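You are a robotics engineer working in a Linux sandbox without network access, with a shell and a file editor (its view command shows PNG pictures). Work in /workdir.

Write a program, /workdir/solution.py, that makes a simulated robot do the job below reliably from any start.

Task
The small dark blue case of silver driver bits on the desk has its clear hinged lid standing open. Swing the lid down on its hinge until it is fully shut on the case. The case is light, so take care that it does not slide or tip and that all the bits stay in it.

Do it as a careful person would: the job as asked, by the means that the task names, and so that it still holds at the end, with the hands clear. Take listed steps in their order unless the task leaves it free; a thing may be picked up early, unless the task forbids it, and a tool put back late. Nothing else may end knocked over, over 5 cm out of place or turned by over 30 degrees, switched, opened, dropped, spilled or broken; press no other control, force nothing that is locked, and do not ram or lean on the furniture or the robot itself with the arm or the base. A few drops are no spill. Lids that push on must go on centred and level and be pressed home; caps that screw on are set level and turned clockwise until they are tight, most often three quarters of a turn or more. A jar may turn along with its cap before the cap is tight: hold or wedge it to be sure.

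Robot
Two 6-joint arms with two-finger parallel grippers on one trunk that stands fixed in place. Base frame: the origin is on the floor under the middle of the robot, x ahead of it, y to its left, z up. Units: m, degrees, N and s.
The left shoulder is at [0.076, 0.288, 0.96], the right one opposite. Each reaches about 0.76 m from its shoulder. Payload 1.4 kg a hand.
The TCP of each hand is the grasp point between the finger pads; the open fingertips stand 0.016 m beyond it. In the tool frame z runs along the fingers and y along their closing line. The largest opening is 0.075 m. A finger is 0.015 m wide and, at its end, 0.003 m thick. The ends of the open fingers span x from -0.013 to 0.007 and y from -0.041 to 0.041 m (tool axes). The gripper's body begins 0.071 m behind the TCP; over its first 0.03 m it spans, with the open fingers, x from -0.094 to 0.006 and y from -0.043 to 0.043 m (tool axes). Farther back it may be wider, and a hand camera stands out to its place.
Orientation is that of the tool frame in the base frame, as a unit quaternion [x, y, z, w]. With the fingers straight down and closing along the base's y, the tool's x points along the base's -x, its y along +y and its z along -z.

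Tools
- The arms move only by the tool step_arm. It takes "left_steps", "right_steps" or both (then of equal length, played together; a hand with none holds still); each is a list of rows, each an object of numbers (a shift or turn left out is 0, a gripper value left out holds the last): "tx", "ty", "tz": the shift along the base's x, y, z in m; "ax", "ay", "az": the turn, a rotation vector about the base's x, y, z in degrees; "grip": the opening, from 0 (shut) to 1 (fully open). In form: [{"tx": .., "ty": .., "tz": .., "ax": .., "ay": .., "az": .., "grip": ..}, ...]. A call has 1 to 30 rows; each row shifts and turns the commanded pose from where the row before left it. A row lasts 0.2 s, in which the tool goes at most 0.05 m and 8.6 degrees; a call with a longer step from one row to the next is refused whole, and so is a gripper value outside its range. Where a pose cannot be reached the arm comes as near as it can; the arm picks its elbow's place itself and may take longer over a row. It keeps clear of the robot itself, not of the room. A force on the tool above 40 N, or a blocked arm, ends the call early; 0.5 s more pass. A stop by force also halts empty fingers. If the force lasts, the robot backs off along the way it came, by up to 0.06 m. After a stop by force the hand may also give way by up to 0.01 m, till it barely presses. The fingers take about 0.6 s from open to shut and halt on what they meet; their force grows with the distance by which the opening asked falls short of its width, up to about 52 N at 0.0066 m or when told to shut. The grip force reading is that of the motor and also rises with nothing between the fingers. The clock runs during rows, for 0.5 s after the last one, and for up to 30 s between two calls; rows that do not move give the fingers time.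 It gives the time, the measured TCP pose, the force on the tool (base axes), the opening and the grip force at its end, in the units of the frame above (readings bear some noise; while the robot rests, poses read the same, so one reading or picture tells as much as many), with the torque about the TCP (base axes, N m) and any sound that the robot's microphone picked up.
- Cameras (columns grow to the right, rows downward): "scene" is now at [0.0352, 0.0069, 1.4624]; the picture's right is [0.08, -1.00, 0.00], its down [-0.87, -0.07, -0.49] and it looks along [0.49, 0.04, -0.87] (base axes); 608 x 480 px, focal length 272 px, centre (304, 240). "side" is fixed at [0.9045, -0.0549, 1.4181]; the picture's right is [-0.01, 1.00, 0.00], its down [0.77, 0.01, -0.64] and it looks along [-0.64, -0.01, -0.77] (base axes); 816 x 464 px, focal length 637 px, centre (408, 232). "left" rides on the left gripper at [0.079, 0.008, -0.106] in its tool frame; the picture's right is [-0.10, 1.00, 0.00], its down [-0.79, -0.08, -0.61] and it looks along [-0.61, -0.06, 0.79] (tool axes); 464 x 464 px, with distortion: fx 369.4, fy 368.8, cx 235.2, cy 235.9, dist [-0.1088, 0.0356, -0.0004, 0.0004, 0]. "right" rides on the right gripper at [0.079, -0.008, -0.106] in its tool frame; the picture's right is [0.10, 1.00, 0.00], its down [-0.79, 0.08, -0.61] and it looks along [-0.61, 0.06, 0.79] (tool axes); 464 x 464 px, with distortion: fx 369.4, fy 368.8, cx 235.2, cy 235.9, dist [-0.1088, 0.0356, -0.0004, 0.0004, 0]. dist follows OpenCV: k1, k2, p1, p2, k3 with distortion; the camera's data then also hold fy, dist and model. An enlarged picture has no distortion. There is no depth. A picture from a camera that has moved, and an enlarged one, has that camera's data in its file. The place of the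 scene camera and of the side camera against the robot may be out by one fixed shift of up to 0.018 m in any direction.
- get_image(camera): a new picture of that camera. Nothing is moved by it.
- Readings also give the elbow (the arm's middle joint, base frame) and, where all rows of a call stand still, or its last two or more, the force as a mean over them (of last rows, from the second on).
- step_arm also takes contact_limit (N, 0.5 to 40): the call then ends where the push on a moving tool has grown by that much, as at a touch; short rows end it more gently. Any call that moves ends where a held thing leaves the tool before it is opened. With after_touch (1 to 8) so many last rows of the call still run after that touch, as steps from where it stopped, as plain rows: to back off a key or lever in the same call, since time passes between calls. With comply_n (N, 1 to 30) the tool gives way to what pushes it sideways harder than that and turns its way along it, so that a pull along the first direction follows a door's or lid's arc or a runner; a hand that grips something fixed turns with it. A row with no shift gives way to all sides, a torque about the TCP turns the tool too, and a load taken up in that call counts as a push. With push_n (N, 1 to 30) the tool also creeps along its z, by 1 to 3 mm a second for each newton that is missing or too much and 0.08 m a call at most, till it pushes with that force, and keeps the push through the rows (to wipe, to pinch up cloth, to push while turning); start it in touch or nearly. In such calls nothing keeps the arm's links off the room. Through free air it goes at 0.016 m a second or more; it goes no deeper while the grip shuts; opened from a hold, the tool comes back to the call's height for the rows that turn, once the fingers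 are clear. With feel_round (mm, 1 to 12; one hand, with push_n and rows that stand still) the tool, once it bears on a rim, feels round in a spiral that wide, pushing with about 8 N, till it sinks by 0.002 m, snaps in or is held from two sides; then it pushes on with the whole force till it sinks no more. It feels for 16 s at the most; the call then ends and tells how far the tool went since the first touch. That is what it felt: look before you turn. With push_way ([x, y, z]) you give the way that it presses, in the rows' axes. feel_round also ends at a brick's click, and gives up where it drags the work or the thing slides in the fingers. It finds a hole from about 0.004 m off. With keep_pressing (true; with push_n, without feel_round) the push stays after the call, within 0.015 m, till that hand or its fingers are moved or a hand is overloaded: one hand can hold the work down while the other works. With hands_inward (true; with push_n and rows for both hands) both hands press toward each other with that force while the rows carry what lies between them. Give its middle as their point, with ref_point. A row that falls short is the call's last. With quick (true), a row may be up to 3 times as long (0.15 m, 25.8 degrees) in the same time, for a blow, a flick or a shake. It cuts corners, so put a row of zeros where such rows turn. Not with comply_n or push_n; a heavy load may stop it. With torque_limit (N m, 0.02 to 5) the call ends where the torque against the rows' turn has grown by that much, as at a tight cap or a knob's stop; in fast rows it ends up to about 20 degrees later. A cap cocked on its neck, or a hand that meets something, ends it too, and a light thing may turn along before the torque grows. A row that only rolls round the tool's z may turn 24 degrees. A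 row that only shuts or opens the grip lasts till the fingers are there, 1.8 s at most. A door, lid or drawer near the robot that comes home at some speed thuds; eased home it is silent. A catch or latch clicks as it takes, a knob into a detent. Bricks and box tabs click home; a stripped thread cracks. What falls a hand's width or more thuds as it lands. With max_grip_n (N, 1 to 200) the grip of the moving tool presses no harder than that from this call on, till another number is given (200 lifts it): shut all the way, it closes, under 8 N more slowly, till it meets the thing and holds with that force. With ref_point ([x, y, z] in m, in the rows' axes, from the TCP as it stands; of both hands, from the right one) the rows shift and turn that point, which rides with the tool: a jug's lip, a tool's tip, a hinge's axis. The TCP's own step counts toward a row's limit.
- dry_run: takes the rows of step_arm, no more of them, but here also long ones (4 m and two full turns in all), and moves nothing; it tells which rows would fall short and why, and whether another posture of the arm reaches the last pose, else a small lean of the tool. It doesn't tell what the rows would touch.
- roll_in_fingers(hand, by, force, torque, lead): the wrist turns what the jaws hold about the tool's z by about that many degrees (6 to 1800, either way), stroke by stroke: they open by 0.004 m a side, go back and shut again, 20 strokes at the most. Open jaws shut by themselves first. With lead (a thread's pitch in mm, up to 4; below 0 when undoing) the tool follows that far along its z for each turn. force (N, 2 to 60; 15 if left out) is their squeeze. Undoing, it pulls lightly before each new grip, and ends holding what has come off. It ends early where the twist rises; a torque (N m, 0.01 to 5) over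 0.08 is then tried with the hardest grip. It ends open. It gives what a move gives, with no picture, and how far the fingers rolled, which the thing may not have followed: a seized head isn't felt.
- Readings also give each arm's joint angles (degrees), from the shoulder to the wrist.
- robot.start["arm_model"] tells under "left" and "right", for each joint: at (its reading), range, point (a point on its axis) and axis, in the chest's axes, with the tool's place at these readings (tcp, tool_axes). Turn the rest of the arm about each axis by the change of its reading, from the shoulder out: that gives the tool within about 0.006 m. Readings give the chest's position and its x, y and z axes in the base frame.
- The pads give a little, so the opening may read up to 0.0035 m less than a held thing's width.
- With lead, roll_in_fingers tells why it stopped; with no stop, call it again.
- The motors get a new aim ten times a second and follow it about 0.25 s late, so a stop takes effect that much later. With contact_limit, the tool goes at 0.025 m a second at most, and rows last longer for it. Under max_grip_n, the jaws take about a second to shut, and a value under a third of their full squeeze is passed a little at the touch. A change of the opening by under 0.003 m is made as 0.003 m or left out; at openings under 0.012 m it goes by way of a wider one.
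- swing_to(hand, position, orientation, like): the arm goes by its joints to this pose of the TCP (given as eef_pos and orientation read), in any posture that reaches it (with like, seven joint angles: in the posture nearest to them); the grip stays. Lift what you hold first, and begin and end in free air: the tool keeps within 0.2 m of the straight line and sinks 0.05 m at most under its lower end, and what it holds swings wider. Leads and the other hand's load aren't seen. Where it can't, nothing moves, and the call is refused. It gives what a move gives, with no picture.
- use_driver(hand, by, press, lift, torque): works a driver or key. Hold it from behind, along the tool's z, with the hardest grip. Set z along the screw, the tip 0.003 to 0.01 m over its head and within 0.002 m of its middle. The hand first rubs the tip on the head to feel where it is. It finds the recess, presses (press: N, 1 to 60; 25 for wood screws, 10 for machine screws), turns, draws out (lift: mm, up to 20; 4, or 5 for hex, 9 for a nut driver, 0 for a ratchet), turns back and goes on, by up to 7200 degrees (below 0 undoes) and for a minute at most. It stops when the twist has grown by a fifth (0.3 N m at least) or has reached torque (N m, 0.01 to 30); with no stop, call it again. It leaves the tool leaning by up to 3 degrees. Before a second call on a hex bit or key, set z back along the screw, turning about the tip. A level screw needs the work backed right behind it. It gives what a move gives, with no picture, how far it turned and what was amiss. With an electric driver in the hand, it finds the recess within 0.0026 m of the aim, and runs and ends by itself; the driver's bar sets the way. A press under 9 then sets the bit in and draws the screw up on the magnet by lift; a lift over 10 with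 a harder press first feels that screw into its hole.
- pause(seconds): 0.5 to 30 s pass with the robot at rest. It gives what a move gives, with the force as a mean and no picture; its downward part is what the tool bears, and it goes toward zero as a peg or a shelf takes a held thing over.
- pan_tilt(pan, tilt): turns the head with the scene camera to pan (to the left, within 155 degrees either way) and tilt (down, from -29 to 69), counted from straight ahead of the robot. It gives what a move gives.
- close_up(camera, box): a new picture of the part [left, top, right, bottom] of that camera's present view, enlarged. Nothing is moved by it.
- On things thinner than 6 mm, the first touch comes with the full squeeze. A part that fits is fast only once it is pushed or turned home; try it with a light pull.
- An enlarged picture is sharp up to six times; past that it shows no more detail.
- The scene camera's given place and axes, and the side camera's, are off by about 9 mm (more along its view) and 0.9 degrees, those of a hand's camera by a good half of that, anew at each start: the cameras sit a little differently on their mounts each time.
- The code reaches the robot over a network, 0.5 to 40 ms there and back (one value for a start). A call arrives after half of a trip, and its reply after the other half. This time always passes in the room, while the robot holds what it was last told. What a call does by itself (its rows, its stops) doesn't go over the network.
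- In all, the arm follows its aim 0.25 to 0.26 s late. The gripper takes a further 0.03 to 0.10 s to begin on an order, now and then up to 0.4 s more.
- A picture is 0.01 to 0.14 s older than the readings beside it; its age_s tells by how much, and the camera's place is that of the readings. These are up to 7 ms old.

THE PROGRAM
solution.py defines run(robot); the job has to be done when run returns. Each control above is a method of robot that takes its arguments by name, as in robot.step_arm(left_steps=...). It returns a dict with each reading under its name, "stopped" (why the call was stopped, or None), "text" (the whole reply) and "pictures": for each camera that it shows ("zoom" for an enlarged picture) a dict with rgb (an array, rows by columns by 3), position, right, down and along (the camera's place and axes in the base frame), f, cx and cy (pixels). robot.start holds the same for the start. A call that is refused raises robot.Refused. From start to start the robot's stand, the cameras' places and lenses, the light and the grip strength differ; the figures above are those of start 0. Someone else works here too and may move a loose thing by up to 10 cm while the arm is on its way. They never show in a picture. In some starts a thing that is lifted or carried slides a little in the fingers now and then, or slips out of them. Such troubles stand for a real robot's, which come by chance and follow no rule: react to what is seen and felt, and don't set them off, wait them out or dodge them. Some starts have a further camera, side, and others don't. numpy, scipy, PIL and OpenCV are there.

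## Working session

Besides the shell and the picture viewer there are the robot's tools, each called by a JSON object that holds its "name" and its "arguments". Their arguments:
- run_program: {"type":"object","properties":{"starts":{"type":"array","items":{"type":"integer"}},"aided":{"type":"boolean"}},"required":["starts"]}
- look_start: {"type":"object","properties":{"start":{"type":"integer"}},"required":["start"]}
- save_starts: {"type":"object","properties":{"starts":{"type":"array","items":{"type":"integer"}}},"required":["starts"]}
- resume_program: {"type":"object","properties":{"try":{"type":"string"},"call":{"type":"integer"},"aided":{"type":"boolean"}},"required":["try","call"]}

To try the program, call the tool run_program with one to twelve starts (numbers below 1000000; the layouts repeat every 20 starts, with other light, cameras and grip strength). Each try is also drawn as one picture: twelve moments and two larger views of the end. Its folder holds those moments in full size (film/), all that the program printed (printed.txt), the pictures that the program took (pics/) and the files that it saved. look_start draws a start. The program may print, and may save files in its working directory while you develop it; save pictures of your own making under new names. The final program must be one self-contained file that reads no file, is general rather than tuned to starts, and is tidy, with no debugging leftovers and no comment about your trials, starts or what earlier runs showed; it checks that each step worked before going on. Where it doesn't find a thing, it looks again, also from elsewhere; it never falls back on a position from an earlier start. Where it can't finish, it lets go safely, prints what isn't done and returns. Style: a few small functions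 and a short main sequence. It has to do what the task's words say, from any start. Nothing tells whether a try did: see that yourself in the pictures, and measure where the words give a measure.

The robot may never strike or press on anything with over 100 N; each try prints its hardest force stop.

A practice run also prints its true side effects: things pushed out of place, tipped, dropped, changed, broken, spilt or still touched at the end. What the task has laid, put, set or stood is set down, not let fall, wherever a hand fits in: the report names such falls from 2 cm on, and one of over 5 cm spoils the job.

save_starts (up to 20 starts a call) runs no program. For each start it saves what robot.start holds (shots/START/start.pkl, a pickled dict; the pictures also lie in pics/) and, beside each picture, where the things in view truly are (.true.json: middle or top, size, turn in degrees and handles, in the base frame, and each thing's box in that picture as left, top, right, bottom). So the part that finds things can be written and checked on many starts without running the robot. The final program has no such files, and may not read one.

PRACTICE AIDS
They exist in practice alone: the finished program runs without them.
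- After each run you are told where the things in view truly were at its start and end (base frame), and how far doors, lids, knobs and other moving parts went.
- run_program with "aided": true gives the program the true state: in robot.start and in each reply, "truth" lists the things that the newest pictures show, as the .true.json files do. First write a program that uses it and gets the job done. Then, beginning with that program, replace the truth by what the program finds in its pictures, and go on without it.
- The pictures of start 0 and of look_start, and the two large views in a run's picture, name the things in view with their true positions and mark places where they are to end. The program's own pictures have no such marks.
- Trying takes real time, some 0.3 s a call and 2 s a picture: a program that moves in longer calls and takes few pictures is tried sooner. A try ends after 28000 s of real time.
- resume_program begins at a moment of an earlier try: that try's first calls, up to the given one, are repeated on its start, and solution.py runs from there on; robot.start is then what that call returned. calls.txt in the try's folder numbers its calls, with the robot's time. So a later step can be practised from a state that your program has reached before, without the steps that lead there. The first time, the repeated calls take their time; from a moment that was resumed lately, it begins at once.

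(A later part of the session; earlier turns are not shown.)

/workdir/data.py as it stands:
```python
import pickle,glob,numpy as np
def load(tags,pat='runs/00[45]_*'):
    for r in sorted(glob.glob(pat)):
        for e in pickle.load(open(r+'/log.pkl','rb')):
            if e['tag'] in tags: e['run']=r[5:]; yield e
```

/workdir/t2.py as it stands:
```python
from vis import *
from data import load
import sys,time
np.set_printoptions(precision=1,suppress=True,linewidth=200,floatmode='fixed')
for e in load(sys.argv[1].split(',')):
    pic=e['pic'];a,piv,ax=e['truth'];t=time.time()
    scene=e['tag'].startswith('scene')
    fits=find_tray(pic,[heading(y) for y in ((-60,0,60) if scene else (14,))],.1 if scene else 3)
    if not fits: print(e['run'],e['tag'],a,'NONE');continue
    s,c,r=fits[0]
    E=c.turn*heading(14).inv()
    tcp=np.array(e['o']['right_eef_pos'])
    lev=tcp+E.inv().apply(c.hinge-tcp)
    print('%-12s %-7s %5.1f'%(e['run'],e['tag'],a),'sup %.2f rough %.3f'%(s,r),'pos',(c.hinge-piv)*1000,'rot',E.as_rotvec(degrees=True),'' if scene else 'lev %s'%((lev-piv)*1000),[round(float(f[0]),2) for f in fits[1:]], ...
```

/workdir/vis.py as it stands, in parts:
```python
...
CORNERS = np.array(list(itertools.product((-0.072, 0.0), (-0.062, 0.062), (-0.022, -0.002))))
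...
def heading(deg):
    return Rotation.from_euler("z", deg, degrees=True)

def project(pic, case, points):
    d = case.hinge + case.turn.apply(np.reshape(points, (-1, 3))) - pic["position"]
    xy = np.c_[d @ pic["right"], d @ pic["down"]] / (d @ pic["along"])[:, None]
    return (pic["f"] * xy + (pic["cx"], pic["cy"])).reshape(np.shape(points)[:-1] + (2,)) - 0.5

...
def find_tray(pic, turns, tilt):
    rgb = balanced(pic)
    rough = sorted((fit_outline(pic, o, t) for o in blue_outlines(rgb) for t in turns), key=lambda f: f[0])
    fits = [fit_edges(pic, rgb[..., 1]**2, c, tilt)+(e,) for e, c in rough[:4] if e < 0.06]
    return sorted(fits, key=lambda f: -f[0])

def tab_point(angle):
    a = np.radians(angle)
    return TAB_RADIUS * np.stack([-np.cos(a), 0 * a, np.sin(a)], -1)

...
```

View /workdir/b.png

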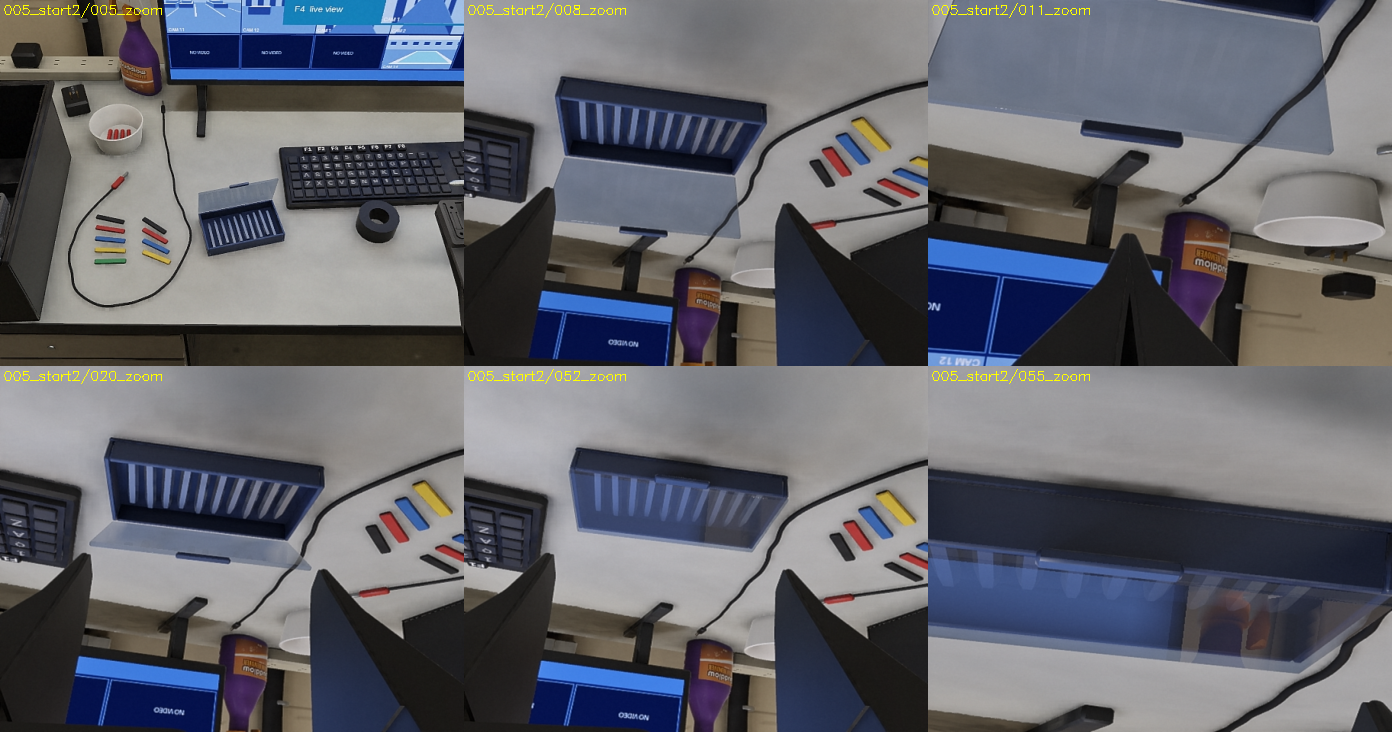

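View /workdir/a.png

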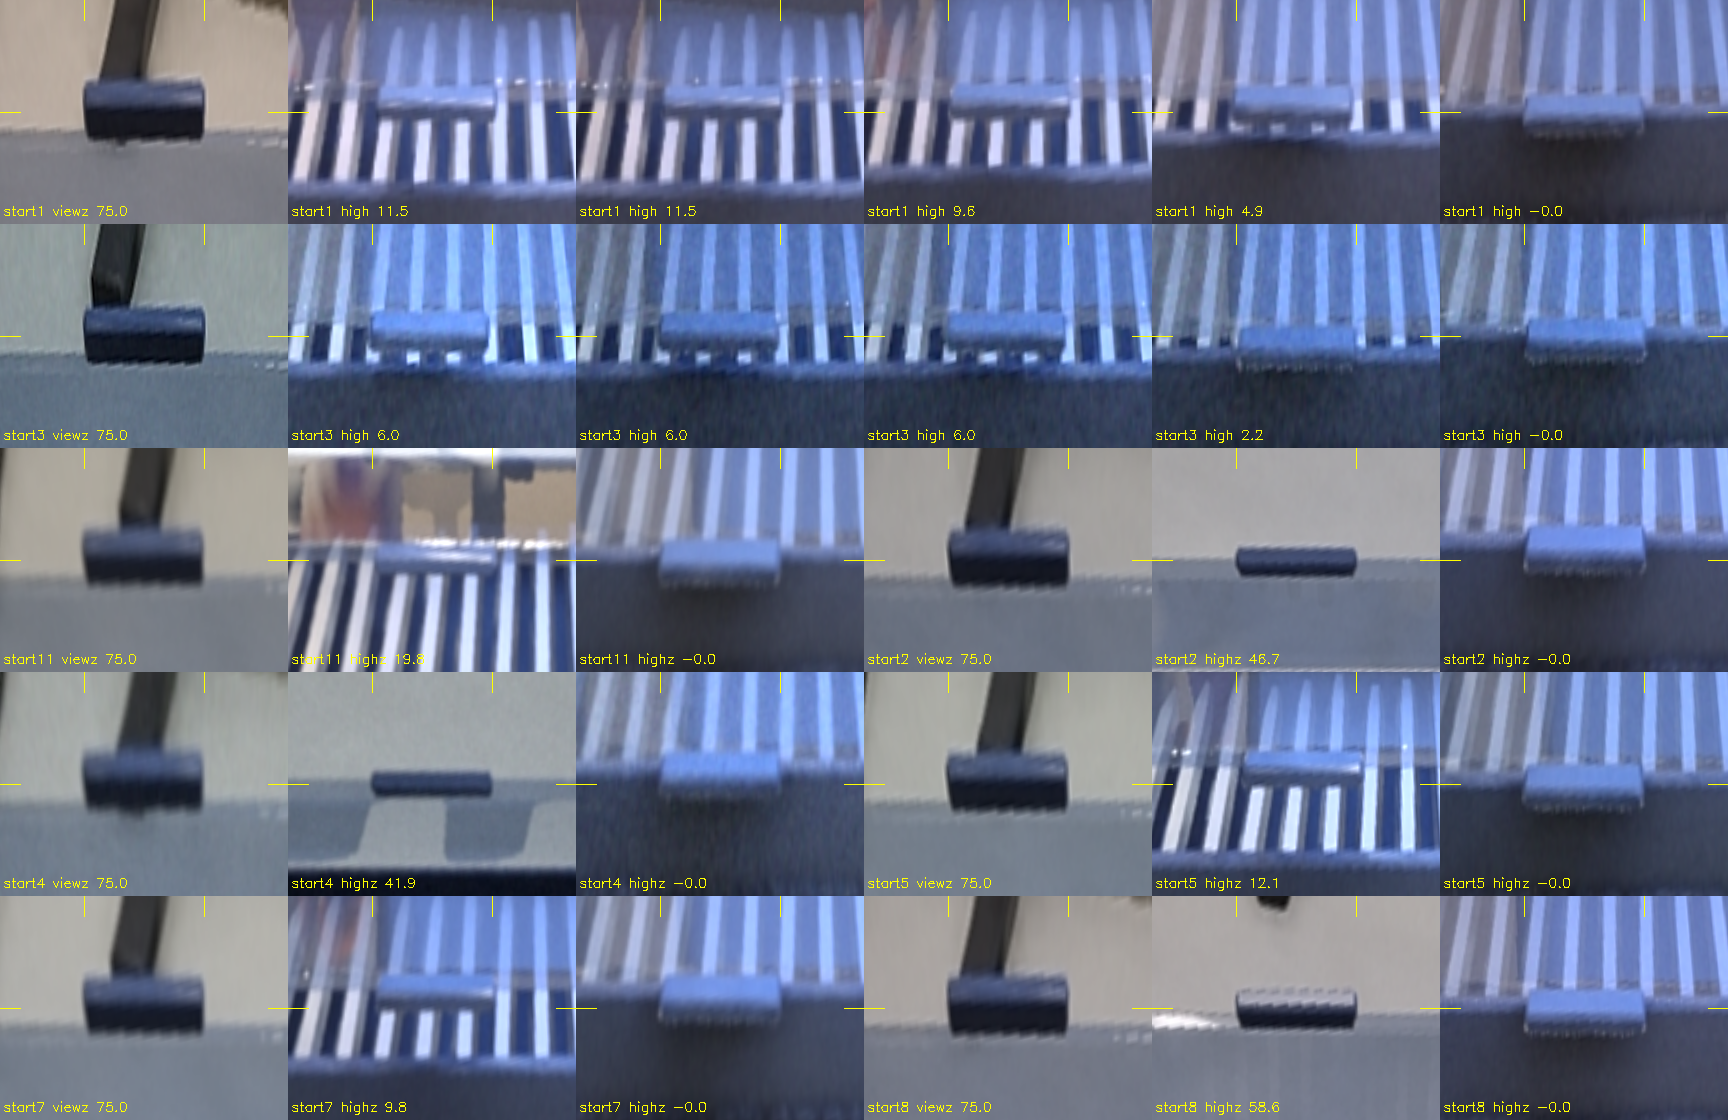

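```bash
cd /workdir && python3 t2.py viewz,highz | grep 005_; cat > t5.py <<'E'
from vis import *
from data import load
ims=[]
for e in load(['highz']):
    pic=e['pic'];a,piv,ax=e['truth']
    if a>1: continue
    s,c,r=find_tray(pic,[heading(14)],3)[0]
    px=project(pic,c,CORNERS)
    lo=px.min(0)-20;hi=px.max(0)+20
    k=3
    im=cv2.resize(np.clip(pic['rgb'][...,::-1]*1.3,0,255).astype(np.uint8),None,fx=k,fy=k,interpolation=cv2.INTER_CUBIC)
    for p in px: cv2.circle(im,tuple(((p+.5)*k).round().astype(int).tolist()),2,(0,0,255),-1)
    for p in project(pic,c,tab_point(0)+np.array([[0,-.015,0],[0,.015,0]])): cv2.circle(im,tuple(((p+.5)*k).round().astype(int).tolist()),2,(0,255,255),-1)
    x,y=(lo*k).astype(int)
    im=np.ascontiguousarray(im[y:y+500,x:x+800]);cv2.putText(im,e['run'],(3,20),0,.7,(0,255,255),1);ims.append(im)
cv2.imwrite('a.png',np.vstack([np.hstack(ims[i:i+2]) for i in range(0,len(ims),2)]))
E
python3 t5.py
```

```text
005_start11  viewz    75.0 sup 1.00 rough 0.002 pos [ 2.2 -3.1  7.3] rot [ 0.0 -0.8 -3.8] lev [-1.7  6.0  5.3] [1.0, 1.0, 1.0] 0.2s
005_start11  highz    19.8 sup 0.88 rough 0.038 pos [-0.8 -0.3  8.1] rot [-0.7 -1.6 -4.1] lev [-6.7 10.6  5.0] [0.85, 0.85, 0.5] 0.2s
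005_start11  highz    -0.0 sup 0.94 rough 0.002 pos [-1.5 -1.1  9.1] rot [ 0.1 -0.7 -3.4] lev [-5.2  6.9  7.4] [0.94, 0.94, 0.49] 0.2s
005_start2   viewz    75.0 sup 1.00 rough 0.005 pos [ 7.2 -5.9 -4.2] rot [ 1.2  1.2 -3.6] lev [ 8.0  0.7 -1.8] [1.0, 1.0, 1.0] 0.2s
005_start2   highz    46.7 sup 1.00 rough 0.005 pos [ 5.7 -2.6 -3.1] rot [ 1.4  1.2 -3.3] lev [ 6.5  2.4 -0.8] [1.0, 1.0, 1.0] 0.2s
005_start2   highz    -0.0 sup 0.94 rough 0.006 pos [ 4.1 -3.4  1.9] rot [ 2.2 -3.2 -3.4] lev [-4.7  0.1 -7.0] [0.94, 0.94, 0.5] 0.2s
005_start4   viewz    75.0 sup 1.00 rough 0.003 pos [11.7  8.9 13.4] rot [ 1.1 -1.0 -0.8] lev [9.0 8.7 9.8] [1.0, 1.0, 1.0] 0.2s
005_start4   highz    41.9 sup 1.00 rough 0.003 pos [ 8.9 11.2 14.1] rot [ 1.0 -1.2 -0.7] lev [ 6.0 10.9 10.2] [1.0, 1.0, 1.0] 0.2s
005_start4   highz    -0.0 sup 0.91 rough 0.016 pos [ 7.4  9.6 19.2] rot [ 1.9 -5.3 -0.8] lev [-3.0  8.0  4.1] [0.88, 0.88, 0.4] 0.2s
005_start5   viewz    75.0 sup 1.00 rough 0.008 pos [ 2.5 17.2 19.2] rot [ 3.1 -2.1 -0.2] lev [-2.0 11.6 11.2] [1.0, 1.0, 1.0] 0.1s
005_start5   highz    12.1 sup 0.90 rough 0.007 pos [-1.4 18.0 25.3] rot [ 2.7 -7.3 -1.9] lev [-16.5  17.2   6.4] [0.9, 0.29, 0.28] 0.2s
005_start5   highz    -0.0 sup 0.95 rough 0.008 pos [-1.6 20.2 22.1] rot [ 3.4 -1.9  0.3] lev [-4.7 13.5 14.1] [0.29, 0.28, 0.25] 0.2s
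005_start7   viewz    75.0 sup 1.00 rough 0.006 pos [13.1 13.5 12.5] rot [ 2.4 -1.6 -1.4] lev [ 8.6 11.9  6.4] [1.0, 1.0, 1.0] 0.2s
005_start7   highz     9.8 sup 0.93 rough 0.006 pos [ 9.6 15.4 19.7] rot [ 2.7 -6.8 -2.5] lev [-6.1 16.1  1.0] [0.93, 0.93, 0.59] 0.2s
005_start7   highz    -0.0 sup 0.89 rough 0.007 pos [ 9.5 15.3 19.3] rot [ 3.6 -5.9 -1.2] lev [-2.8 11.6  1.3] [0.85, 0.42, 0.42] 0.2s
005_start8   viewz    75.0 sup 1.00 rough 0.006 pos [-11.1  -2.6  -2.4] rot [ 1.1  2.8 -0.6] lev [-5.1 -3.5  3.6] [1.0, 1.0, 0.49] 0.2s
005_start8   highz    58.6 sup 1.00 rough 0.006 pos [-13.6   0.3  -2.2] rot [ 1.0  3.0 -0.5] lev [-7.4 -0.8  3.7] [1.0, 1.0, 1.0] 0.2s
005_start8   highz    -0.0 sup 0.90 rough 0.006 pos [-14.3  -0.2   1.1] rot [ 0.8  3.3 -0.7] lev [-8.3 -0.3  7.8] [0.86, 0.65, 0.54] 0.2s
```

View /workdir/a.png

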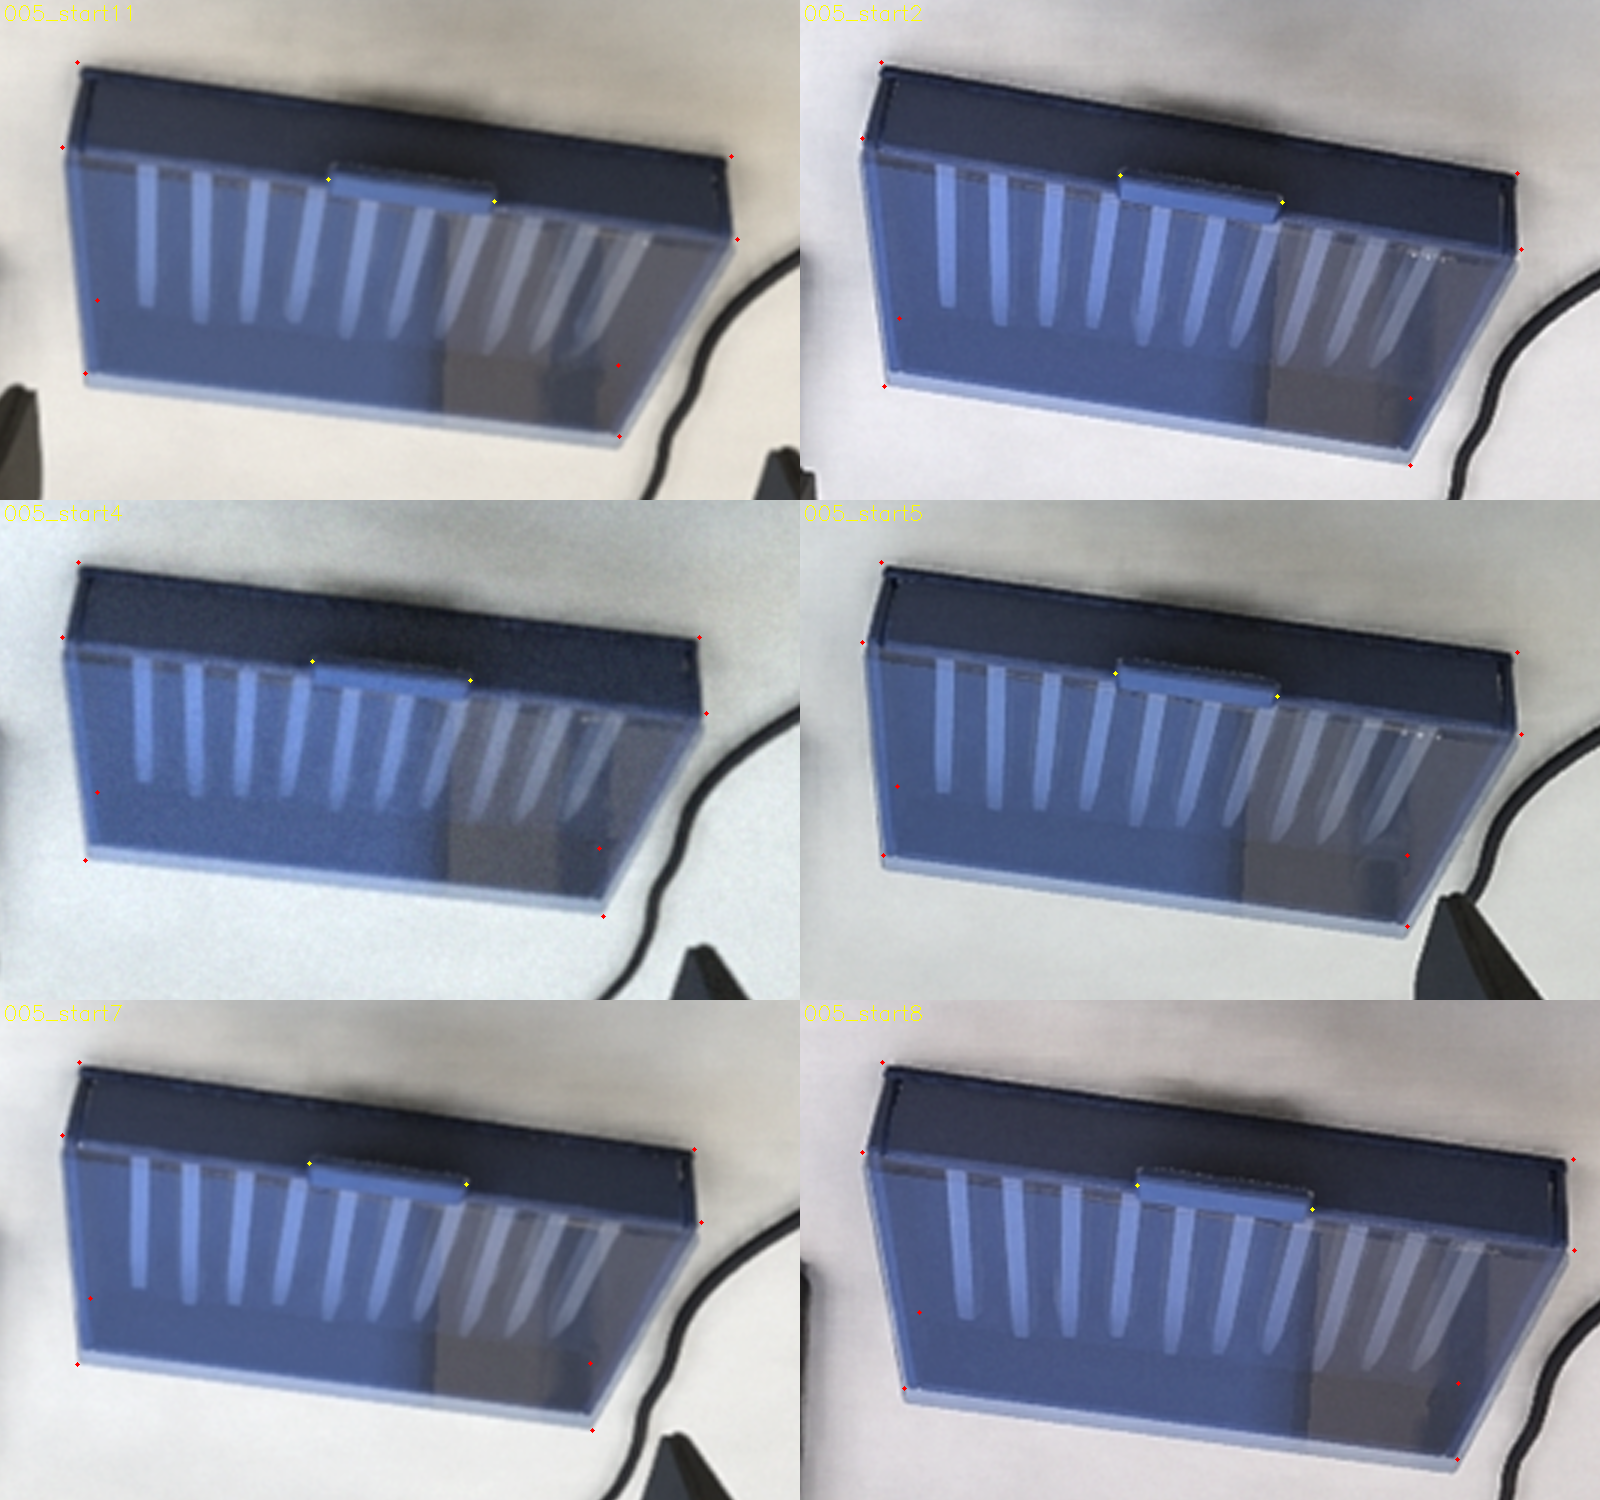

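```bash
cd /workdir && cp solution.py collect.py && cat > solution.py <<'E'
"""Shut the hinged lid of the driver bit case with the back of one shut gripper.

The case's frame has its origin in the middle of the hinge, x pointing away from the tab,
y along the hinge and z up. The lid's angle is 0 when it is shut.
"""
import itertools
from collections import namedtuple

import cv2
import numpy as np
from scipy.ndimage import map_coordinates, uniform_filter1d
from scipy.optimize import least_squares
from scipy.spatial.transform import Rotation

CORNERS = np.array(list(itertools.product((-0.072, 0.0), (-0.062, 0.062), (-0.022, -0.002))))
TAB_RADIUS = 0.0755                       # from the hinge to the blue tab on the lid's free edge
FINGERTIP = np.array([0.007, 0, 0.016])   # the lower edge of the shut fingertips, from the TCP
OVERLAP = 0.018                           # how far the fingertips reach past the lid's free edge
SHUT_ANGLE = 1.5                          # what a picture can tell from 0
SHOULDER_SIDE = {"right": -1, "left": 1}
HEAD_VIEWS = ((0, 50), (25, 50), (-25, 50), (0, 35), (0, 65))
ROUNDS = 6

Case = namedtuple("Case", "hinge turn angle")


class Trouble(Exception):
    """The job cannot go on."""


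def heading(degrees):
    return Rotation.from_euler("z", degrees, degrees=True)


def yaw(turn):
    x, y, _ = turn.apply([1, 0, 0])
    return np.degrees(np.arctan2(y, x))


def tab_point(angle):
    a = np.radians(angle)
    return TAB_RADIUS * np.stack([-np.cos(a), 0 * a, np.sin(a)], -1)


# ---------------------------------------------------------------- seeing

def project(pic, case, points):
    """Pixels of points that are given in the case's frame."""
    d = case.hinge + case.turn.apply(np.reshape(points, (-1, 3))) - pic["position"]
    xy = np.c_[d @ pic["right"], d @ pic["down"]] / (d @ pic["along"])[:, None]
    return (pic["f"] * xy + (pic["cx"], pic["cy"])).reshape(np.shape(points)[:-1] + (2,)) - 0.5


def sample(image, px):
    return map_coordinates(image, [px[..., 1], px[..., 0]], order=1, mode="nearest")


def balanced(pic):
    """The picture's colours, scaled so that the pale desk is 1."""
    rgb = cv2.GaussianBlur(pic["rgb"].astype(np.float32), (0, 0), 1.0) + 4
    spread = rgb.max(2) / rgb.min(2)
    grey = rgb[spread <= max(1.35, np.median(spread))]
    return rgb / np.median(grey[grey[:, 1] >= np.median(grey[:, 1])], axis=0)


def blue_outlines(rgb):
    blue = np.log(rgb[..., 2] / rgb[..., 0]) * (rgb[..., 1] < 0.6)
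    for level in (0.2, 0.28, 0.36, 0.46):
        mask = cv2.morphologyEx((blue > level).astype(np.uint8), cv2.MORPH_CLOSE, np.ones((3, 3)))
        for contour in cv2.findContours(mask, cv2.RETR_EXTERNAL, cv2.CHAIN_APPROX_SIMPLE)[0]:
            if cv2.contourArea(contour) > 600:
                yield cv2.convexHull(contour)[:, 0].astype(float)


def fit_outline(pic, outline, turn):
    """Place the tray roughly so that it fills an outline. Gives the misfit and the case."""
    ways = np.array([[np.cos(a), np.sin(a)] for a in np.radians(range(0, 360, 15))]).T
    extent, size = (outline @ ways).max(0), np.ptp(outline, axis=0).max()
    u, v = ((outline.max(0) + outline.min(0)) / 2 - (pic["cx"], pic["cy"])) / pic["f"]
    ray = pic["along"] + u * pic["right"] + v * pic["down"]
    middle = pic["position"] + ray * np.linalg.norm(np.ptp(CORNERS, axis=0)) * pic["f"] / size

    def placed(x):
        turned = heading(x[3]) * turn
        return Case(middle + x[:3] / 1000 - turned.apply(CORNERS.mean(0)), turned, None)

    fit = least_squares(lambda x: ((project(pic, placed(x), CORNERS) @ ways).max(0) - extent) / size,
                        np.zeros(4), loss="soft_l1", f_scale=0.02, x_scale="jac", max_nfev=25)
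    return np.abs(fit.fun).mean(), placed(fit.x)


def silhouette(pic, case):
    """Points on the tray's silhouette, with their outward normals in the picture."""
    px = project(pic, case, CORNERS)
    ring = cv2.convexHull(px.astype(np.float32), returnPoints=False)[:, 0]
    points, normals = [], []
    for a, b in zip(ring, np.roll(ring, -1)):
        edge, (du, dv) = CORNERS[b] - CORNERS[a], px[b] - px[a]
        for t in np.linspace(0.1, 0.9, 2 + int(np.linalg.norm(edge) / 0.006)):
            points.append(CORNERS[a] + t * edge)
            normals.append(np.array([dv, -du]) / np.hypot(du, dv))
    return np.array(points), np.array(normals)


def fit_edges(pic, light, start, tilt):
    """Snap the silhouette to dark-to-light edges, tilting it by about `tilt` degrees at most.

    Gives the share of the silhouette that lies on such an edge, and the case.
    """
    def placed(x):
        return Case(start.hinge + x[:3] / 1000, Rotation.from_rotvec(x[3:], degrees=True) * start.turn, None)

    def gaps(x):
        return ((project(pic, placed(x), points) - edges) * normals).sum(1)[strong]

    scale = pic["f"] / np.linalg.norm(start.hinge - pic["position"])
    x = np.zeros(6)
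    for search in (0.008, 0.004, 0.002):
        points, normals = silhouette(pic, placed(x))
        steps = np.arange(-search * scale - 1, search * scale + 1, 0.25)
        lines = project(pic, placed(x), points)[:, None] + steps[:, None] * normals[:, None]
        rise = sample(light, lines + 1.5 * normals[:, None]) - sample(light, lines - 1.5 * normals[:, None])
        edges, strong = lines[np.arange(len(lines)), rise.argmax(1)], rise.max(1) > 0.12
        x = least_squares(lambda x: np.r_[gaps(x), x[3:5] / tilt, x / 1000], x,
                          loss="soft_l1", f_scale=0.5, max_nfev=20).x
    return (np.abs(gaps(x)) < 1 + 0.0008 * scale).sum() / len(points), placed(x)


def find_tab(pic, case, angles, play=3):
    """How clearly the tab stands out from its flanks, and at which of the lid's angles.

    It may lie `play` mm to either side of its place.
    """
    across = np.arange(-28 - play, 29 + play)
    px = project(pic, case, tab_point(angles)[:, None] + np.outer(across, [0, 0.001, 0]))
    strip = np.dstack([sample(channel, px) for channel in np.log(balanced(pic)).transpose(2, 0, 1)])

    def contrast(shift):
        bar, left, right = (strip[:, np.abs(across - shift - middle) <= half]
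                            for middle, half in ((0, 12), (23, 5), (-23, 5)))
        bar, left, right = (np.sqrt(((part - bar.mean(1, keepdims=True)) ** 2).mean((1, 2)))
                            for part in (bar, left, right))
        return np.minimum(left, right) - 1.5 * bar

    scores = uniform_filter1d([contrast(s) for s in range(-play, play + 1)], 14, axis=1).max(0)
    return scores.max(), angles[scores.argmax()]


def find_case(pic, turns, tilt, near, within):
    """The blue tray that shows best within some distance of a point, or None.

    Its lid's angle is None where the tab does not show.
    """
    rgb = balanced(pic)
    rough = [fit_outline(pic, outline, turn) for outline in blue_outlines(rgb) for turn in turns]
    rough = [(misfit, c) for misfit, c in rough if misfit < 0.06 and np.linalg.norm(c.hinge - near) < within]
    fits = [fit_edges(pic, rgb[..., 1] ** 2, c, tilt) for _, c in sorted(rough, key=lambda r: r[0])[:4]]
    support, case = max(fits, key=lambda f: f[0], default=(0, None))
    if support < 0.65:
        return None
    clarity, angle = find_tab(pic, case, np.arange(-8, 112, 0.25))
    print("  fit", round(support, 2), case.hinge.round(4), case.turn.as_rotvec(degrees=True).round(1), round(clarity, 2), angle)  # DEBUG
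    return case._replace(angle=angle if clarity > 0.1 else None)


def zoom(robot, camera, box):
    return robot.close_up(camera=camera, box=box)["pictures"]["zoom"]
E
cat > t6.py <<'E'
from solution import *
from data import load
np.set_printoptions(precision=1,suppress=True,linewidth=200,floatmode='fixed')
import builtins,solution
solution.print=lambda *a:None
for e in load(['scenez','viewz','hover','highz'],'runs/005_*'):
    pic=e['pic'];a,piv,ax=e['truth'];tcp=np.array(e['o']['right_eef_pos'])
    if e['tag']=='scenez':
        c=head=find_case(pic,[heading(y) for y in (-60,0,60)],.1,np.array([0,0,.96]),1.0);print(e['run'],'head',(c.hinge-piv)*1000,yaw(c.turn),c.angle);continue
    if e['tag']=='hover':
        seen=Case(tcp+E.apply(lev-tcp),E*head.turn,None)
        print('   hover',find_tab(pic,seen,np.arange(a-14,a+14,.25),15));continue
    if e['tag']=='viewz':
        c=first=find_case(pic,[head.turn],3,head.hinge,.15)
    else: c=find_case(pic,[first.turn],.1,head.hinge,.15)
    E=c.turn*head.turn.inv();lev=tcp+E.inv().apply(c.hinge-tcp)
    print('  ',e['tag'],a,c.angle,(lev-piv)*1000,E.as_rotvec(degrees=True))
E
python3 t6.py
```

```text
005_start11 head [  4.1  -1.6 -24.1] 14.11077239246855 76.25
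   viewz 75.0 74.25 [-1.8  6.3  5.5] [ 0.0 -0.8 -3.9]
   hover (np.float32(1.1426584), np.float64(71.75))
   highz 19.8 19.5 [-4.6  8.6  5.3] [ 0.0 -0.8 -3.7]
   highz -0.0 0.25 [-5.4  7.3  7.2] [ 0.0 -0.8 -3.5]
005_start2 head [ 7.1  3.2 -1.9] 13.580777308053804 76.0
   viewz 75.0 74.25 [ 8.3 -0.7 -1.9] [ 1.3  1.1 -3.1]
   hover (np.float32(1.3674917), np.float64(74.5))
   highz 46.7 46.5 [ 6.5  1.8 -1.0] [ 1.3  1.1 -2.9]
   highz -0.0 1.5 [-3.9  1.7 -4.5] [ 1.4 -2.5 -3.5]
005_start4 head [-13.0  -9.5  -8.0] 14.06175558204598 76.0
   viewz 75.0 74.5 [8.9 8.8 9.6] [ 1.1 -1.1 -0.8]
   hover (np.float32(1.4186943), np.float64(76.75))
   highz 41.9 42.0 [ 6.3 10.6 10.4] [ 1.1 -1.1 -0.6]
   highz -0.0 0.25 [ 4.7  9.3 11.9] [ 1.1 -1.1 -0.7]
005_start5 head [ -8.3 -11.0 -28.1] 13.639128890314673 77.25
   viewz 75.0 74.25 [-1.8 10.5 11.1] [ 3.1 -2.2  0.2]
   hover (np.float32(1.3685056), np.float64(76.0))
   highz 12.1 11.5 [-4.4 13.2 12.5] [ 3.1 -2.2  0.1]
   highz -0.0 0.25 [-5.0 13.7 13.7] [ 3.1 -2.2  0.4]
005_start7 head [ -6.9  -1.4 -10.7] 14.049276297020866 76.0
   viewz 75.0 74.25 [ 8.6 11.9  6.4] [ 2.5 -1.6 -1.4]
   hover (np.float32(1.4347465), np.float64(78.0))
   highz 9.8 10.75 [-5.0 16.6  2.9] [ 2.5 -6.1 -2.6]
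   highz -0.0 0.25 [ 5.1 14.1  9.6] [ 2.5 -1.6 -1.3]
005_start8 head [ 13.7  -4.2 -24.1] 15.590264446584651 75.75
   viewz 75.0 74.25 [-6.0  0.3  3.6] [ 1.0  2.8 -2.2]
   hover (np.float32(1.2924131), np.float64(70.5))
   highz 58.6 57.75 [-8.6  2.5  3.2] [ 1.0  2.8 -2.1]
   highz -0.0 0.5 [-9.7  2.7  6.7] [ 1.0  2.9 -2.1]
```

```bash
cd /workdir && python3 - <<'E'
s=open('solution.py').read()
s=s.replace('''def fit_edges(pic, light, start, tilt):
    """Snap the silhouette to dark-to-light edges, tilting it by about `tilt` degrees at most.

    Gives the share of the silhouette that lies on such an edge, and the case.
    """
    def placed(x):
        return Case(start.hinge + x[:3] / 1000, Rotation.from_rotvec(x[3:], degrees=True) * start.turn, None)
''','''def fit_edges(pic, light, start, may_tilt):
    """Snap the silhouette to dark-to-light edges. Gives the share that lies on one, and the case."""
    def placed(x):
        turn = Rotation.from_rotvec(x[3:] * (may_tilt, may_tilt, 1), degrees=True)
        return Case(start.hinge + x[:3] / 1000, turn * start.turn, None)
''')
s=s.replace('''np.r_[gaps(x), x[3:5] / tilt, x / 1000], x,
                          loss="soft_l1", f_scale=0.5, max_nfev=20).x''','''np.r_[gaps(x), x[3:5] / 3, x / 1000], x,
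                          loss="soft_l1", f_scale=0.5, max_nfev=20).x''')
s=s.replace("def find_case(pic, turns, tilt, near, within)","def find_case(pic, turns, may_tilt, near, within)").replace("c, tilt) for","c, may_tilt) for")
open('solution.py','w').write(s)
s=open('t6.py').read()
s=s.replace('],.1,','],False,').replace('],3,','],True,')
open('t6.py','w').write(s)
E
sed -i 's/^solution.print.*//' t6.py; python3 t6.py
```

```text
  fit 0.99 [ 0.6 -0.0  0.7] [ 0.0  0.0 14.1] 0.5 76.25
005_start11 head [  4.1  -1.6 -24.0] 14.114845206491882 76.25
  fit 1.0 [ 0.6 -0.0  0.8] [-0.0 -0.8 10.2] 1.24 74.25
   viewz 75.0 74.25 [-1.8  6.2  5.5] [ 0.0 -0.8 -3.9]
   hover (np.float32(1.1387647), np.float64(71.75))
  fit 0.99 [ 0.6 -0.0  0.8] [-0.0 -0.8 10.4] 0.22 19.5
   highz 19.8 19.5 [-4.5  8.5  5.4] [ 0.0 -0.8 -3.7]
  fit 0.94 [ 0.6 -0.0  0.8] [-0.0 -0.8 10.6] 0.22 0.25
   highz -0.0 0.25 [-5.4  7.3  7.2] [ 0.1 -0.8 -3.5]
  fit 1.0 [ 0.6 -0.0  0.8] [ 0.0  0.0 13.6] 0.55 76.0
005_start2 head [ 7.1  3.2 -1.9] 13.581967974450086 76.0
  fit 1.0 [ 0.6 -0.0  0.8] [ 1.4  1.0 10.5] 1.39 74.25
   viewz 75.0 74.25 [ 8.3 -0.8 -1.9] [ 1.3  1.1 -3.1]
   hover (np.float32(1.3667519), np.float64(74.5))
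  fit 1.0 [ 0.6 -0.0  0.8] [ 1.4  1.0 10.6] 0.7 46.5
   highz 46.7 46.5 [ 6.5  1.8 -1.0] [ 1.3  1.1 -2.9]
  fit 0.88 [ 0.6 -0.0  0.8] [ 1.4  1.0 10.7] 0.25 0.5
   highz -0.0 0.5 [4.3 1.0 0.7] [ 1.3  1.1 -2.9]
  fit 1.0 [ 0.6 -0.1  0.8] [ 0.0  0.0 14.1] 0.59 76.0
005_start4 head [-13.0  -9.5  -8.0] 14.065591807076165 76.0
  fit 1.0 [ 0.7 -0.1  0.8] [ 0.9 -1.2 13.2] 1.28 74.5
   viewz 75.0 74.5 [8.9 9.0 9.6] [ 1.1 -1.1 -0.9]
   hover (np.float32(1.4169897), np.float64(76.75))
  fit 1.0 [ 0.6 -0.0  0.8] [ 0.9 -1.2 13.5] 0.55 42.0
   highz 41.9 42.0 [ 6.3 10.8 10.4] [ 1.1 -1.1 -0.6]
  fit 0.96 [ 0.7 -0.0  0.8] [ 0.9 -1.2 13.3] 0.19 0.25
   highz -0.0 0.25 [ 4.7  9.6 11.9] [ 1.1 -1.1 -0.7]
  fit 1.0 [0.6 0.0 0.7] [ 0.0  0.0 13.6] 0.47 77.25
005_start5 head [ -8.4 -11.0 -28.0] 13.643542956671483 77.25
  fit 1.0 [0.6 0.1 0.8] [ 2.8 -2.5 13.8] 1.38 74.25
   viewz 75.0 74.25 [-1.8 10.7 11.2] [ 3.1 -2.2  0.2]
   hover (np.float32(1.3670608), np.float64(76.0))
  fit 0.91 [0.6 0.1 0.8] [ 2.8 -2.5 13.8] 0.33 11.5
   highz 12.1 11.5 [-4.4 13.2 12.6] [ 3.1 -2.2  0.1]
  fit 0.96 [0.6 0.1 0.8] [ 2.8 -2.5 13.9] 0.24 0.25
   highz -0.0 0.25 [-5.0 14.0 13.7] [ 3.1 -2.2  0.3]
  fit 0.98 [ 0.6 -0.0  0.8] [ 0.0  0.0 14.1] 0.58 76.0
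005_start7 head [ -7.1  -1.3 -10.5] 14.08214391859482 76.0
  fit 1.0 [0.7 0.0 0.8] [ 2.2 -1.9 12.6] 1.29 74.25
   viewz 75.0 74.25 [ 8.6 12.1  6.5] [ 2.4 -1.6 -1.5]
   hover (np.float32(1.4349704), np.float64(77.75))Traceback (most recent call last):
  File "/workdir/t6.py", line 16, in <module>
    E=c.turn*head.turn.inv();lev=tcp+E.inv().apply(c.hinge-tcp)
      ^^^^^^
AttributeError: 'NoneType' object has no attribute 'turn'
```

```bash
cd /workdir && cat > t7.py <<'E'
import sys,types,numpy as np
from data import load
src=open('solution.py').read().replace('support < 0.65','support < 0.05')
np.set_printoptions(precision=1,suppress=True,linewidth=200,floatmode='fixed')
variants={'base':[], 'cauchy':[('loss="soft_l1", f_scale=0.5','loss="cauchy", f_scale=0.5')],
 'g':[('rgb[..., 1] ** 2','rgb[..., 1]')],
 'clip':[('rgb[..., 1] ** 2','np.minimum(rgb[..., 1],0.8) ** 2')],
 'clipred':[('rgb[..., 1] ** 2','np.minimum(rgb[..., 0],0.8)')],
 'red':[('rgb[..., 1] ** 2','rgb[..., 0]')],
}
D=list(load(['scenez','viewz','highz'],'runs/005_*'))
for name,reps in variants.items():
    s=src
    for a,b in reps: s=s.replace(a,b)
    m=types.ModuleType('m');exec(s,m.__dict__);last=[];m.print=lambda *a:last.append(a)
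    print(name)
    for e in D:
        pic=e['pic'];a,piv,ax=e['truth'];tcp=np.array(e['o']['right_eef_pos'])
        if e['tag']=='scenez':
            c=head=m.find_case(pic,[m.heading(y) for y in (-60,0,60)],False,np.array([0,0,.96]),1.0);print('\n  head',last[-1][1],(c.hinge-piv)*1000,end='');continue
        if e['tag']=='viewz': c=first=m.find_case(pic,[head.turn],True,head.hinge,.15)
        else: c=m.find_case(pic,[first.turn],False,head.hinge,.15)
        E=c.turn*head.turn.inv();lev=tcp+E.inv().apply(c.hinge-tcp)
        print(' |',a,c.angle,last[-1][1],(lev-piv)*1000,end='')
    print()
E
python3 t7.py
```

```text
base

  head 0.99 [  4.1  -1.6 -24.0] | 75.0 74.25 1.0 [-1.8  6.2  5.5] | 19.8 19.5 0.99 [-4.5  8.5  5.4] | -0.0 0.25 0.94 [-5.4  7.3  7.2]
  head 1.0 [ 7.1  3.2 -1.9] | 75.0 74.25 1.0 [ 8.3 -0.8 -1.9] | 46.7 46.5 1.0 [ 6.5  1.8 -1.0] | -0.0 0.5 0.88 [4.3 1.0 0.7]
  head 1.0 [-13.0  -9.5  -8.0] | 75.0 74.5 1.0 [8.9 9.0 9.6] | 41.9 42.0 1.0 [ 6.3 10.8 10.4] | -0.0 0.25 0.96 [ 4.7  9.6 11.9]
  head 1.0 [ -8.4 -11.0 -28.0] | 75.0 74.25 1.0 [-1.8 10.7 11.2] | 12.1 11.5 0.91 [-4.4 13.2 12.6] | -0.0 0.25 0.96 [-5.0 14.0 13.7]
  head 0.98 [ -7.1  -1.3 -10.5] | 75.0 74.25 1.0 [ 8.6 12.1  6.5] | 9.8 8.5 0.6 [ 3.1 12.6 12.7] | -0.0 0.25 0.96 [ 5.1 14.3  9.6]
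  head 1.0 [ 13.7  -4.3 -24.1] | 75.0 74.25 1.0 [-6.0  0.2  3.6] | 58.6 57.75 1.0 [-8.6  2.4  3.3] | -0.0 0.5 0.94 [-9.7  2.6  6.6]
cauchy

  head 0.99 [  3.5  -1.5 -23.4] | 75.0 74.25 1.0 [-1.8  6.4  5.6] | 19.8 19.5 0.99 [-4.4  8.6  5.4] | -0.0 0.25 0.94 [-5.2  7.3  7.2]
  head 1.0 [ 7.3  3.1 -2.1] | 75.0 74.25 1.0 [ 8.3 -0.7 -1.9] | 46.7 46.5 1.0 [ 6.4  1.8 -0.9] | -0.0 0.5 0.92 [4.4 1.1 0.6]
  head 1.0 [-12.9  -9.5  -8.2] | 75.0 74.5 1.0 [9.0 8.8 9.6] | 41.9 42.0 1.0 [ 6.3 10.6 10.4] | -0.0 0.25 0.96 [ 5.0  9.3 11.7]
  head 1.0 [ -8.5 -10.9 -27.9] | 75.0 74.25 1.0 [-1.8 10.8 11.1] | 12.1 11.5 0.94 [-3.7 13.6 11.9] | -0.0 0.25 0.92 [-4.7 14.2 13.3]
  head 0.99 [ -6.9  -1.3 -10.7] | 75.0 74.25 1.0 [ 8.5 12.1  6.4] | 9.8 9.25 0.92 [ 6.5 15.7  8.2] | -0.0 0.25 0.95 [ 5.0 14.4  9.6]
  head 1.0 [ 13.8  -4.3 -24.1] | 75.0 74.25 1.0 [-5.9  0.1  3.7] | 58.6 57.75 1.0 [-8.6  2.3  3.3] | -0.0 0.5 0.94 [-9.4  2.3  6.5]
g

  head 0.95 [ 10.5  -2.0 -32.7] | 75.0 74.5 0.99 [-0.3  7.5  5.5] | 19.8 19.25 1.0 [-3.3  9.4  5.7] | -0.0 0.0 1.0 [-3.9  8.8  7.2]
  head 1.0 [11.3  3.2 -8.0] | 75.0 74.25 1.0 [ 9.9  0.5 -1.3] | 46.7 46.5 0.98 [ 8.4  2.9 -0.8] | -0.0 0.0 1.0 [6.2 2.2 1.1]
  head 1.0 [ -9.0  -9.8 -13.6] | 75.0 74.75 0.99 [10.5  9.8  9.9] | 41.9 41.75 0.96 [ 8.1 12.2 10.4] | -0.0 0.0 1.0 [ 6.5 10.2 12.1]
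  head 1.0 [ -3.6 -10.8 -35.4] | 75.0 74.25 0.99 [-0.4 11.7 11.6] | 12.1 11.25 0.99 [-2.6 14.2 12.6] | -0.0 0.0 1.0 [-3.4 15.0 14.0]
  head 0.95 [ -0.5  -1.7 -19.2] | 75.0 74.75 0.95 [10.7 12.3  6.3] | 9.8 9.0 0.96 [ 7.9 15.5  8.8] | -0.0 0.0 1.0 [ 7.0 14.1  9.6]
  head 1.0 [ 19.4  -4.9 -31.8] | 75.0 74.5 1.0 [-4.7  1.4  3.9] | 58.6 57.75 0.99 [-7.4  3.5  3.5] | -0.0 0.25 1.0 [-8.1  3.6  6.6]
clip

  head 0.99 [  8.1  -1.8 -29.3] | 75.0 75.75 0.99 [-0.1  6.9  3.5] | 19.8 19.5 1.0 [-3.8  8.8  4.7] | -0.0 0.25 0.94 [-4.3  8.0  6.1]
  head 1.0 [ 9.5  3.2 -5.3] | 75.0 75.25 1.0 [10.3 -0.1 -3.1] | 46.7 46.75 1.0 [ 8.1  2.3 -1.9] | -0.0 0.5 0.95 [ 5.9  1.8 -0.1]
  head 1.0 [ -9.6  -9.7 -12.6] | 75.0 75.5 1.0 [10.5 10.1  8.2] | 41.9 42.25 1.0 [ 7.4 12.1  9.5] | -0.0 0.25 0.95 [ 6.1 10.7 11.0]
  head 1.0 [ -5.0 -10.8 -32.9] | 75.0 75.5 1.0 [ 0.3 10.8  9.6] | 12.1 11.5 0.99 [-3.1 13.2 12.0] | -0.0 0.25 0.98 [-3.5 13.9 12.9]
  head 0.98 [ -3.9  -1.4 -14.8] | 75.0 75.5 1.0 [10.6 12.6  4.9] | 9.8 9.0 1.0 [ 7.2 15.6  8.4] | -0.0 0.25 0.95 [ 6.4 14.8  8.9]
  head 1.0 [ 18.1  -4.7 -29.6] | 75.0 75.25 0.99 [-4.4  1.4  2.2] | 58.6 58.25 0.99 [-7.4  3.6  2.1] | -0.0 0.5 0.94 [-8.4  3.7  5.7]
clipred

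  head 0.99 [ 13.0  -2.3 -35.7] | 75.0 75.25 0.99 [1.2 6.9 4.5] | 19.8 19.25 0.96 [-2.6  9.1  5.5] | -0.0 -0.25 1.0 [-3.1  8.2  7.1]
  head 1.0 [ 13.0   3.1 -10.3] | 75.0 75.0 1.0 [11.1  1.0 -2.5] | 46.7 46.5 1.0 [ 9.0  3.3 -1.4] | -0.0 0.0 1.0 [6.8 2.7 0.5]
  head 1.0 [ -6.5 -10.4 -16.9] | 75.0 75.5 1.0 [11.8  9.7  9.1] | 41.9 42.0 1.0 [ 9.0 11.9 10.1] | -0.0 -0.25 1.0 [ 7.3 10.2 11.9]
  head 1.0 [ -2.8 -10.7 -36.3] | 75.0 75.25 0.99 [ 1.0 11.4 10.4] | 12.1 11.25 0.99 [-2.2 13.8 12.5] | -0.0 -0.25 1.0 [-2.7 14.5 13.7]
  head 0.96 [  0.4  -1.7 -20.5] | 75.0 75.25 1.0 [11.5 13.9  5.8] | 9.8 8.75 1.0 [ 8.1 16.7  9.1] | -0.0 -0.25 1.0 [ 7.1 15.8  9.9]
  head 1.0 [ 20.9  -5.1 -33.7] | 75.0 75.25 1.0 [-3.7  1.8  2.7] | 58.6 58.0 1.0 [-6.5  3.8  2.6] | -0.0 0.25 1.0 [-7.6  3.9  6.2]
red

  head 0.99 [ 10.7  -2.1 -32.8] | 75.0 74.5 1.0 [-0.2  7.4  5.6] | 19.8 19.25 0.99 [-3.3  9.4  5.9] | -0.0 -0.25 1.0 [-4.0  8.7  7.5]
  head 1.0 [11.2  3.1 -7.9] | 75.0 74.25 1.0 [ 9.8  0.6 -1.3] | 46.7 46.5 1.0 [ 8.3  3.0 -0.8] | -0.0 0.0 1.0 [6.0 2.4 1.1]
  head 1.0 [ -9.0  -9.9 -13.5] | 75.0 74.75 1.0 [10.5  9.9 10.1] | 41.9 41.75 1.0 [ 8.2 12.0 10.7] | -0.0 0.0 1.0 [ 6.4 10.2 12.4]
  head 1.0 [ -5.1 -10.8 -33.0] | 75.0 74.25 1.0 [-0.3 11.4 11.7] | 12.1 11.25 0.96 [-2.7 14.3 12.8] | -0.0 -0.25 1.0 [-3.5 14.8 14.3]
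  head 0.96 [ -0.9  -1.7 -18.6] | 75.0 74.5 1.0 [10.5 12.7  6.8] | 9.8 8.75 0.94 [ 7.5 16.0  9.4] | -0.0 -0.25 1.0 [ 6.7 14.8 10.2]
  head 1.0 [ 19.0  -4.9 -31.2] | 75.0 74.5 1.0 [-4.8  1.6  3.8] | 58.6 57.75 1.0 [-7.5  3.6  3.5] | -0.0 0.25 1.0 [-8.3  3.7  6.7]
```

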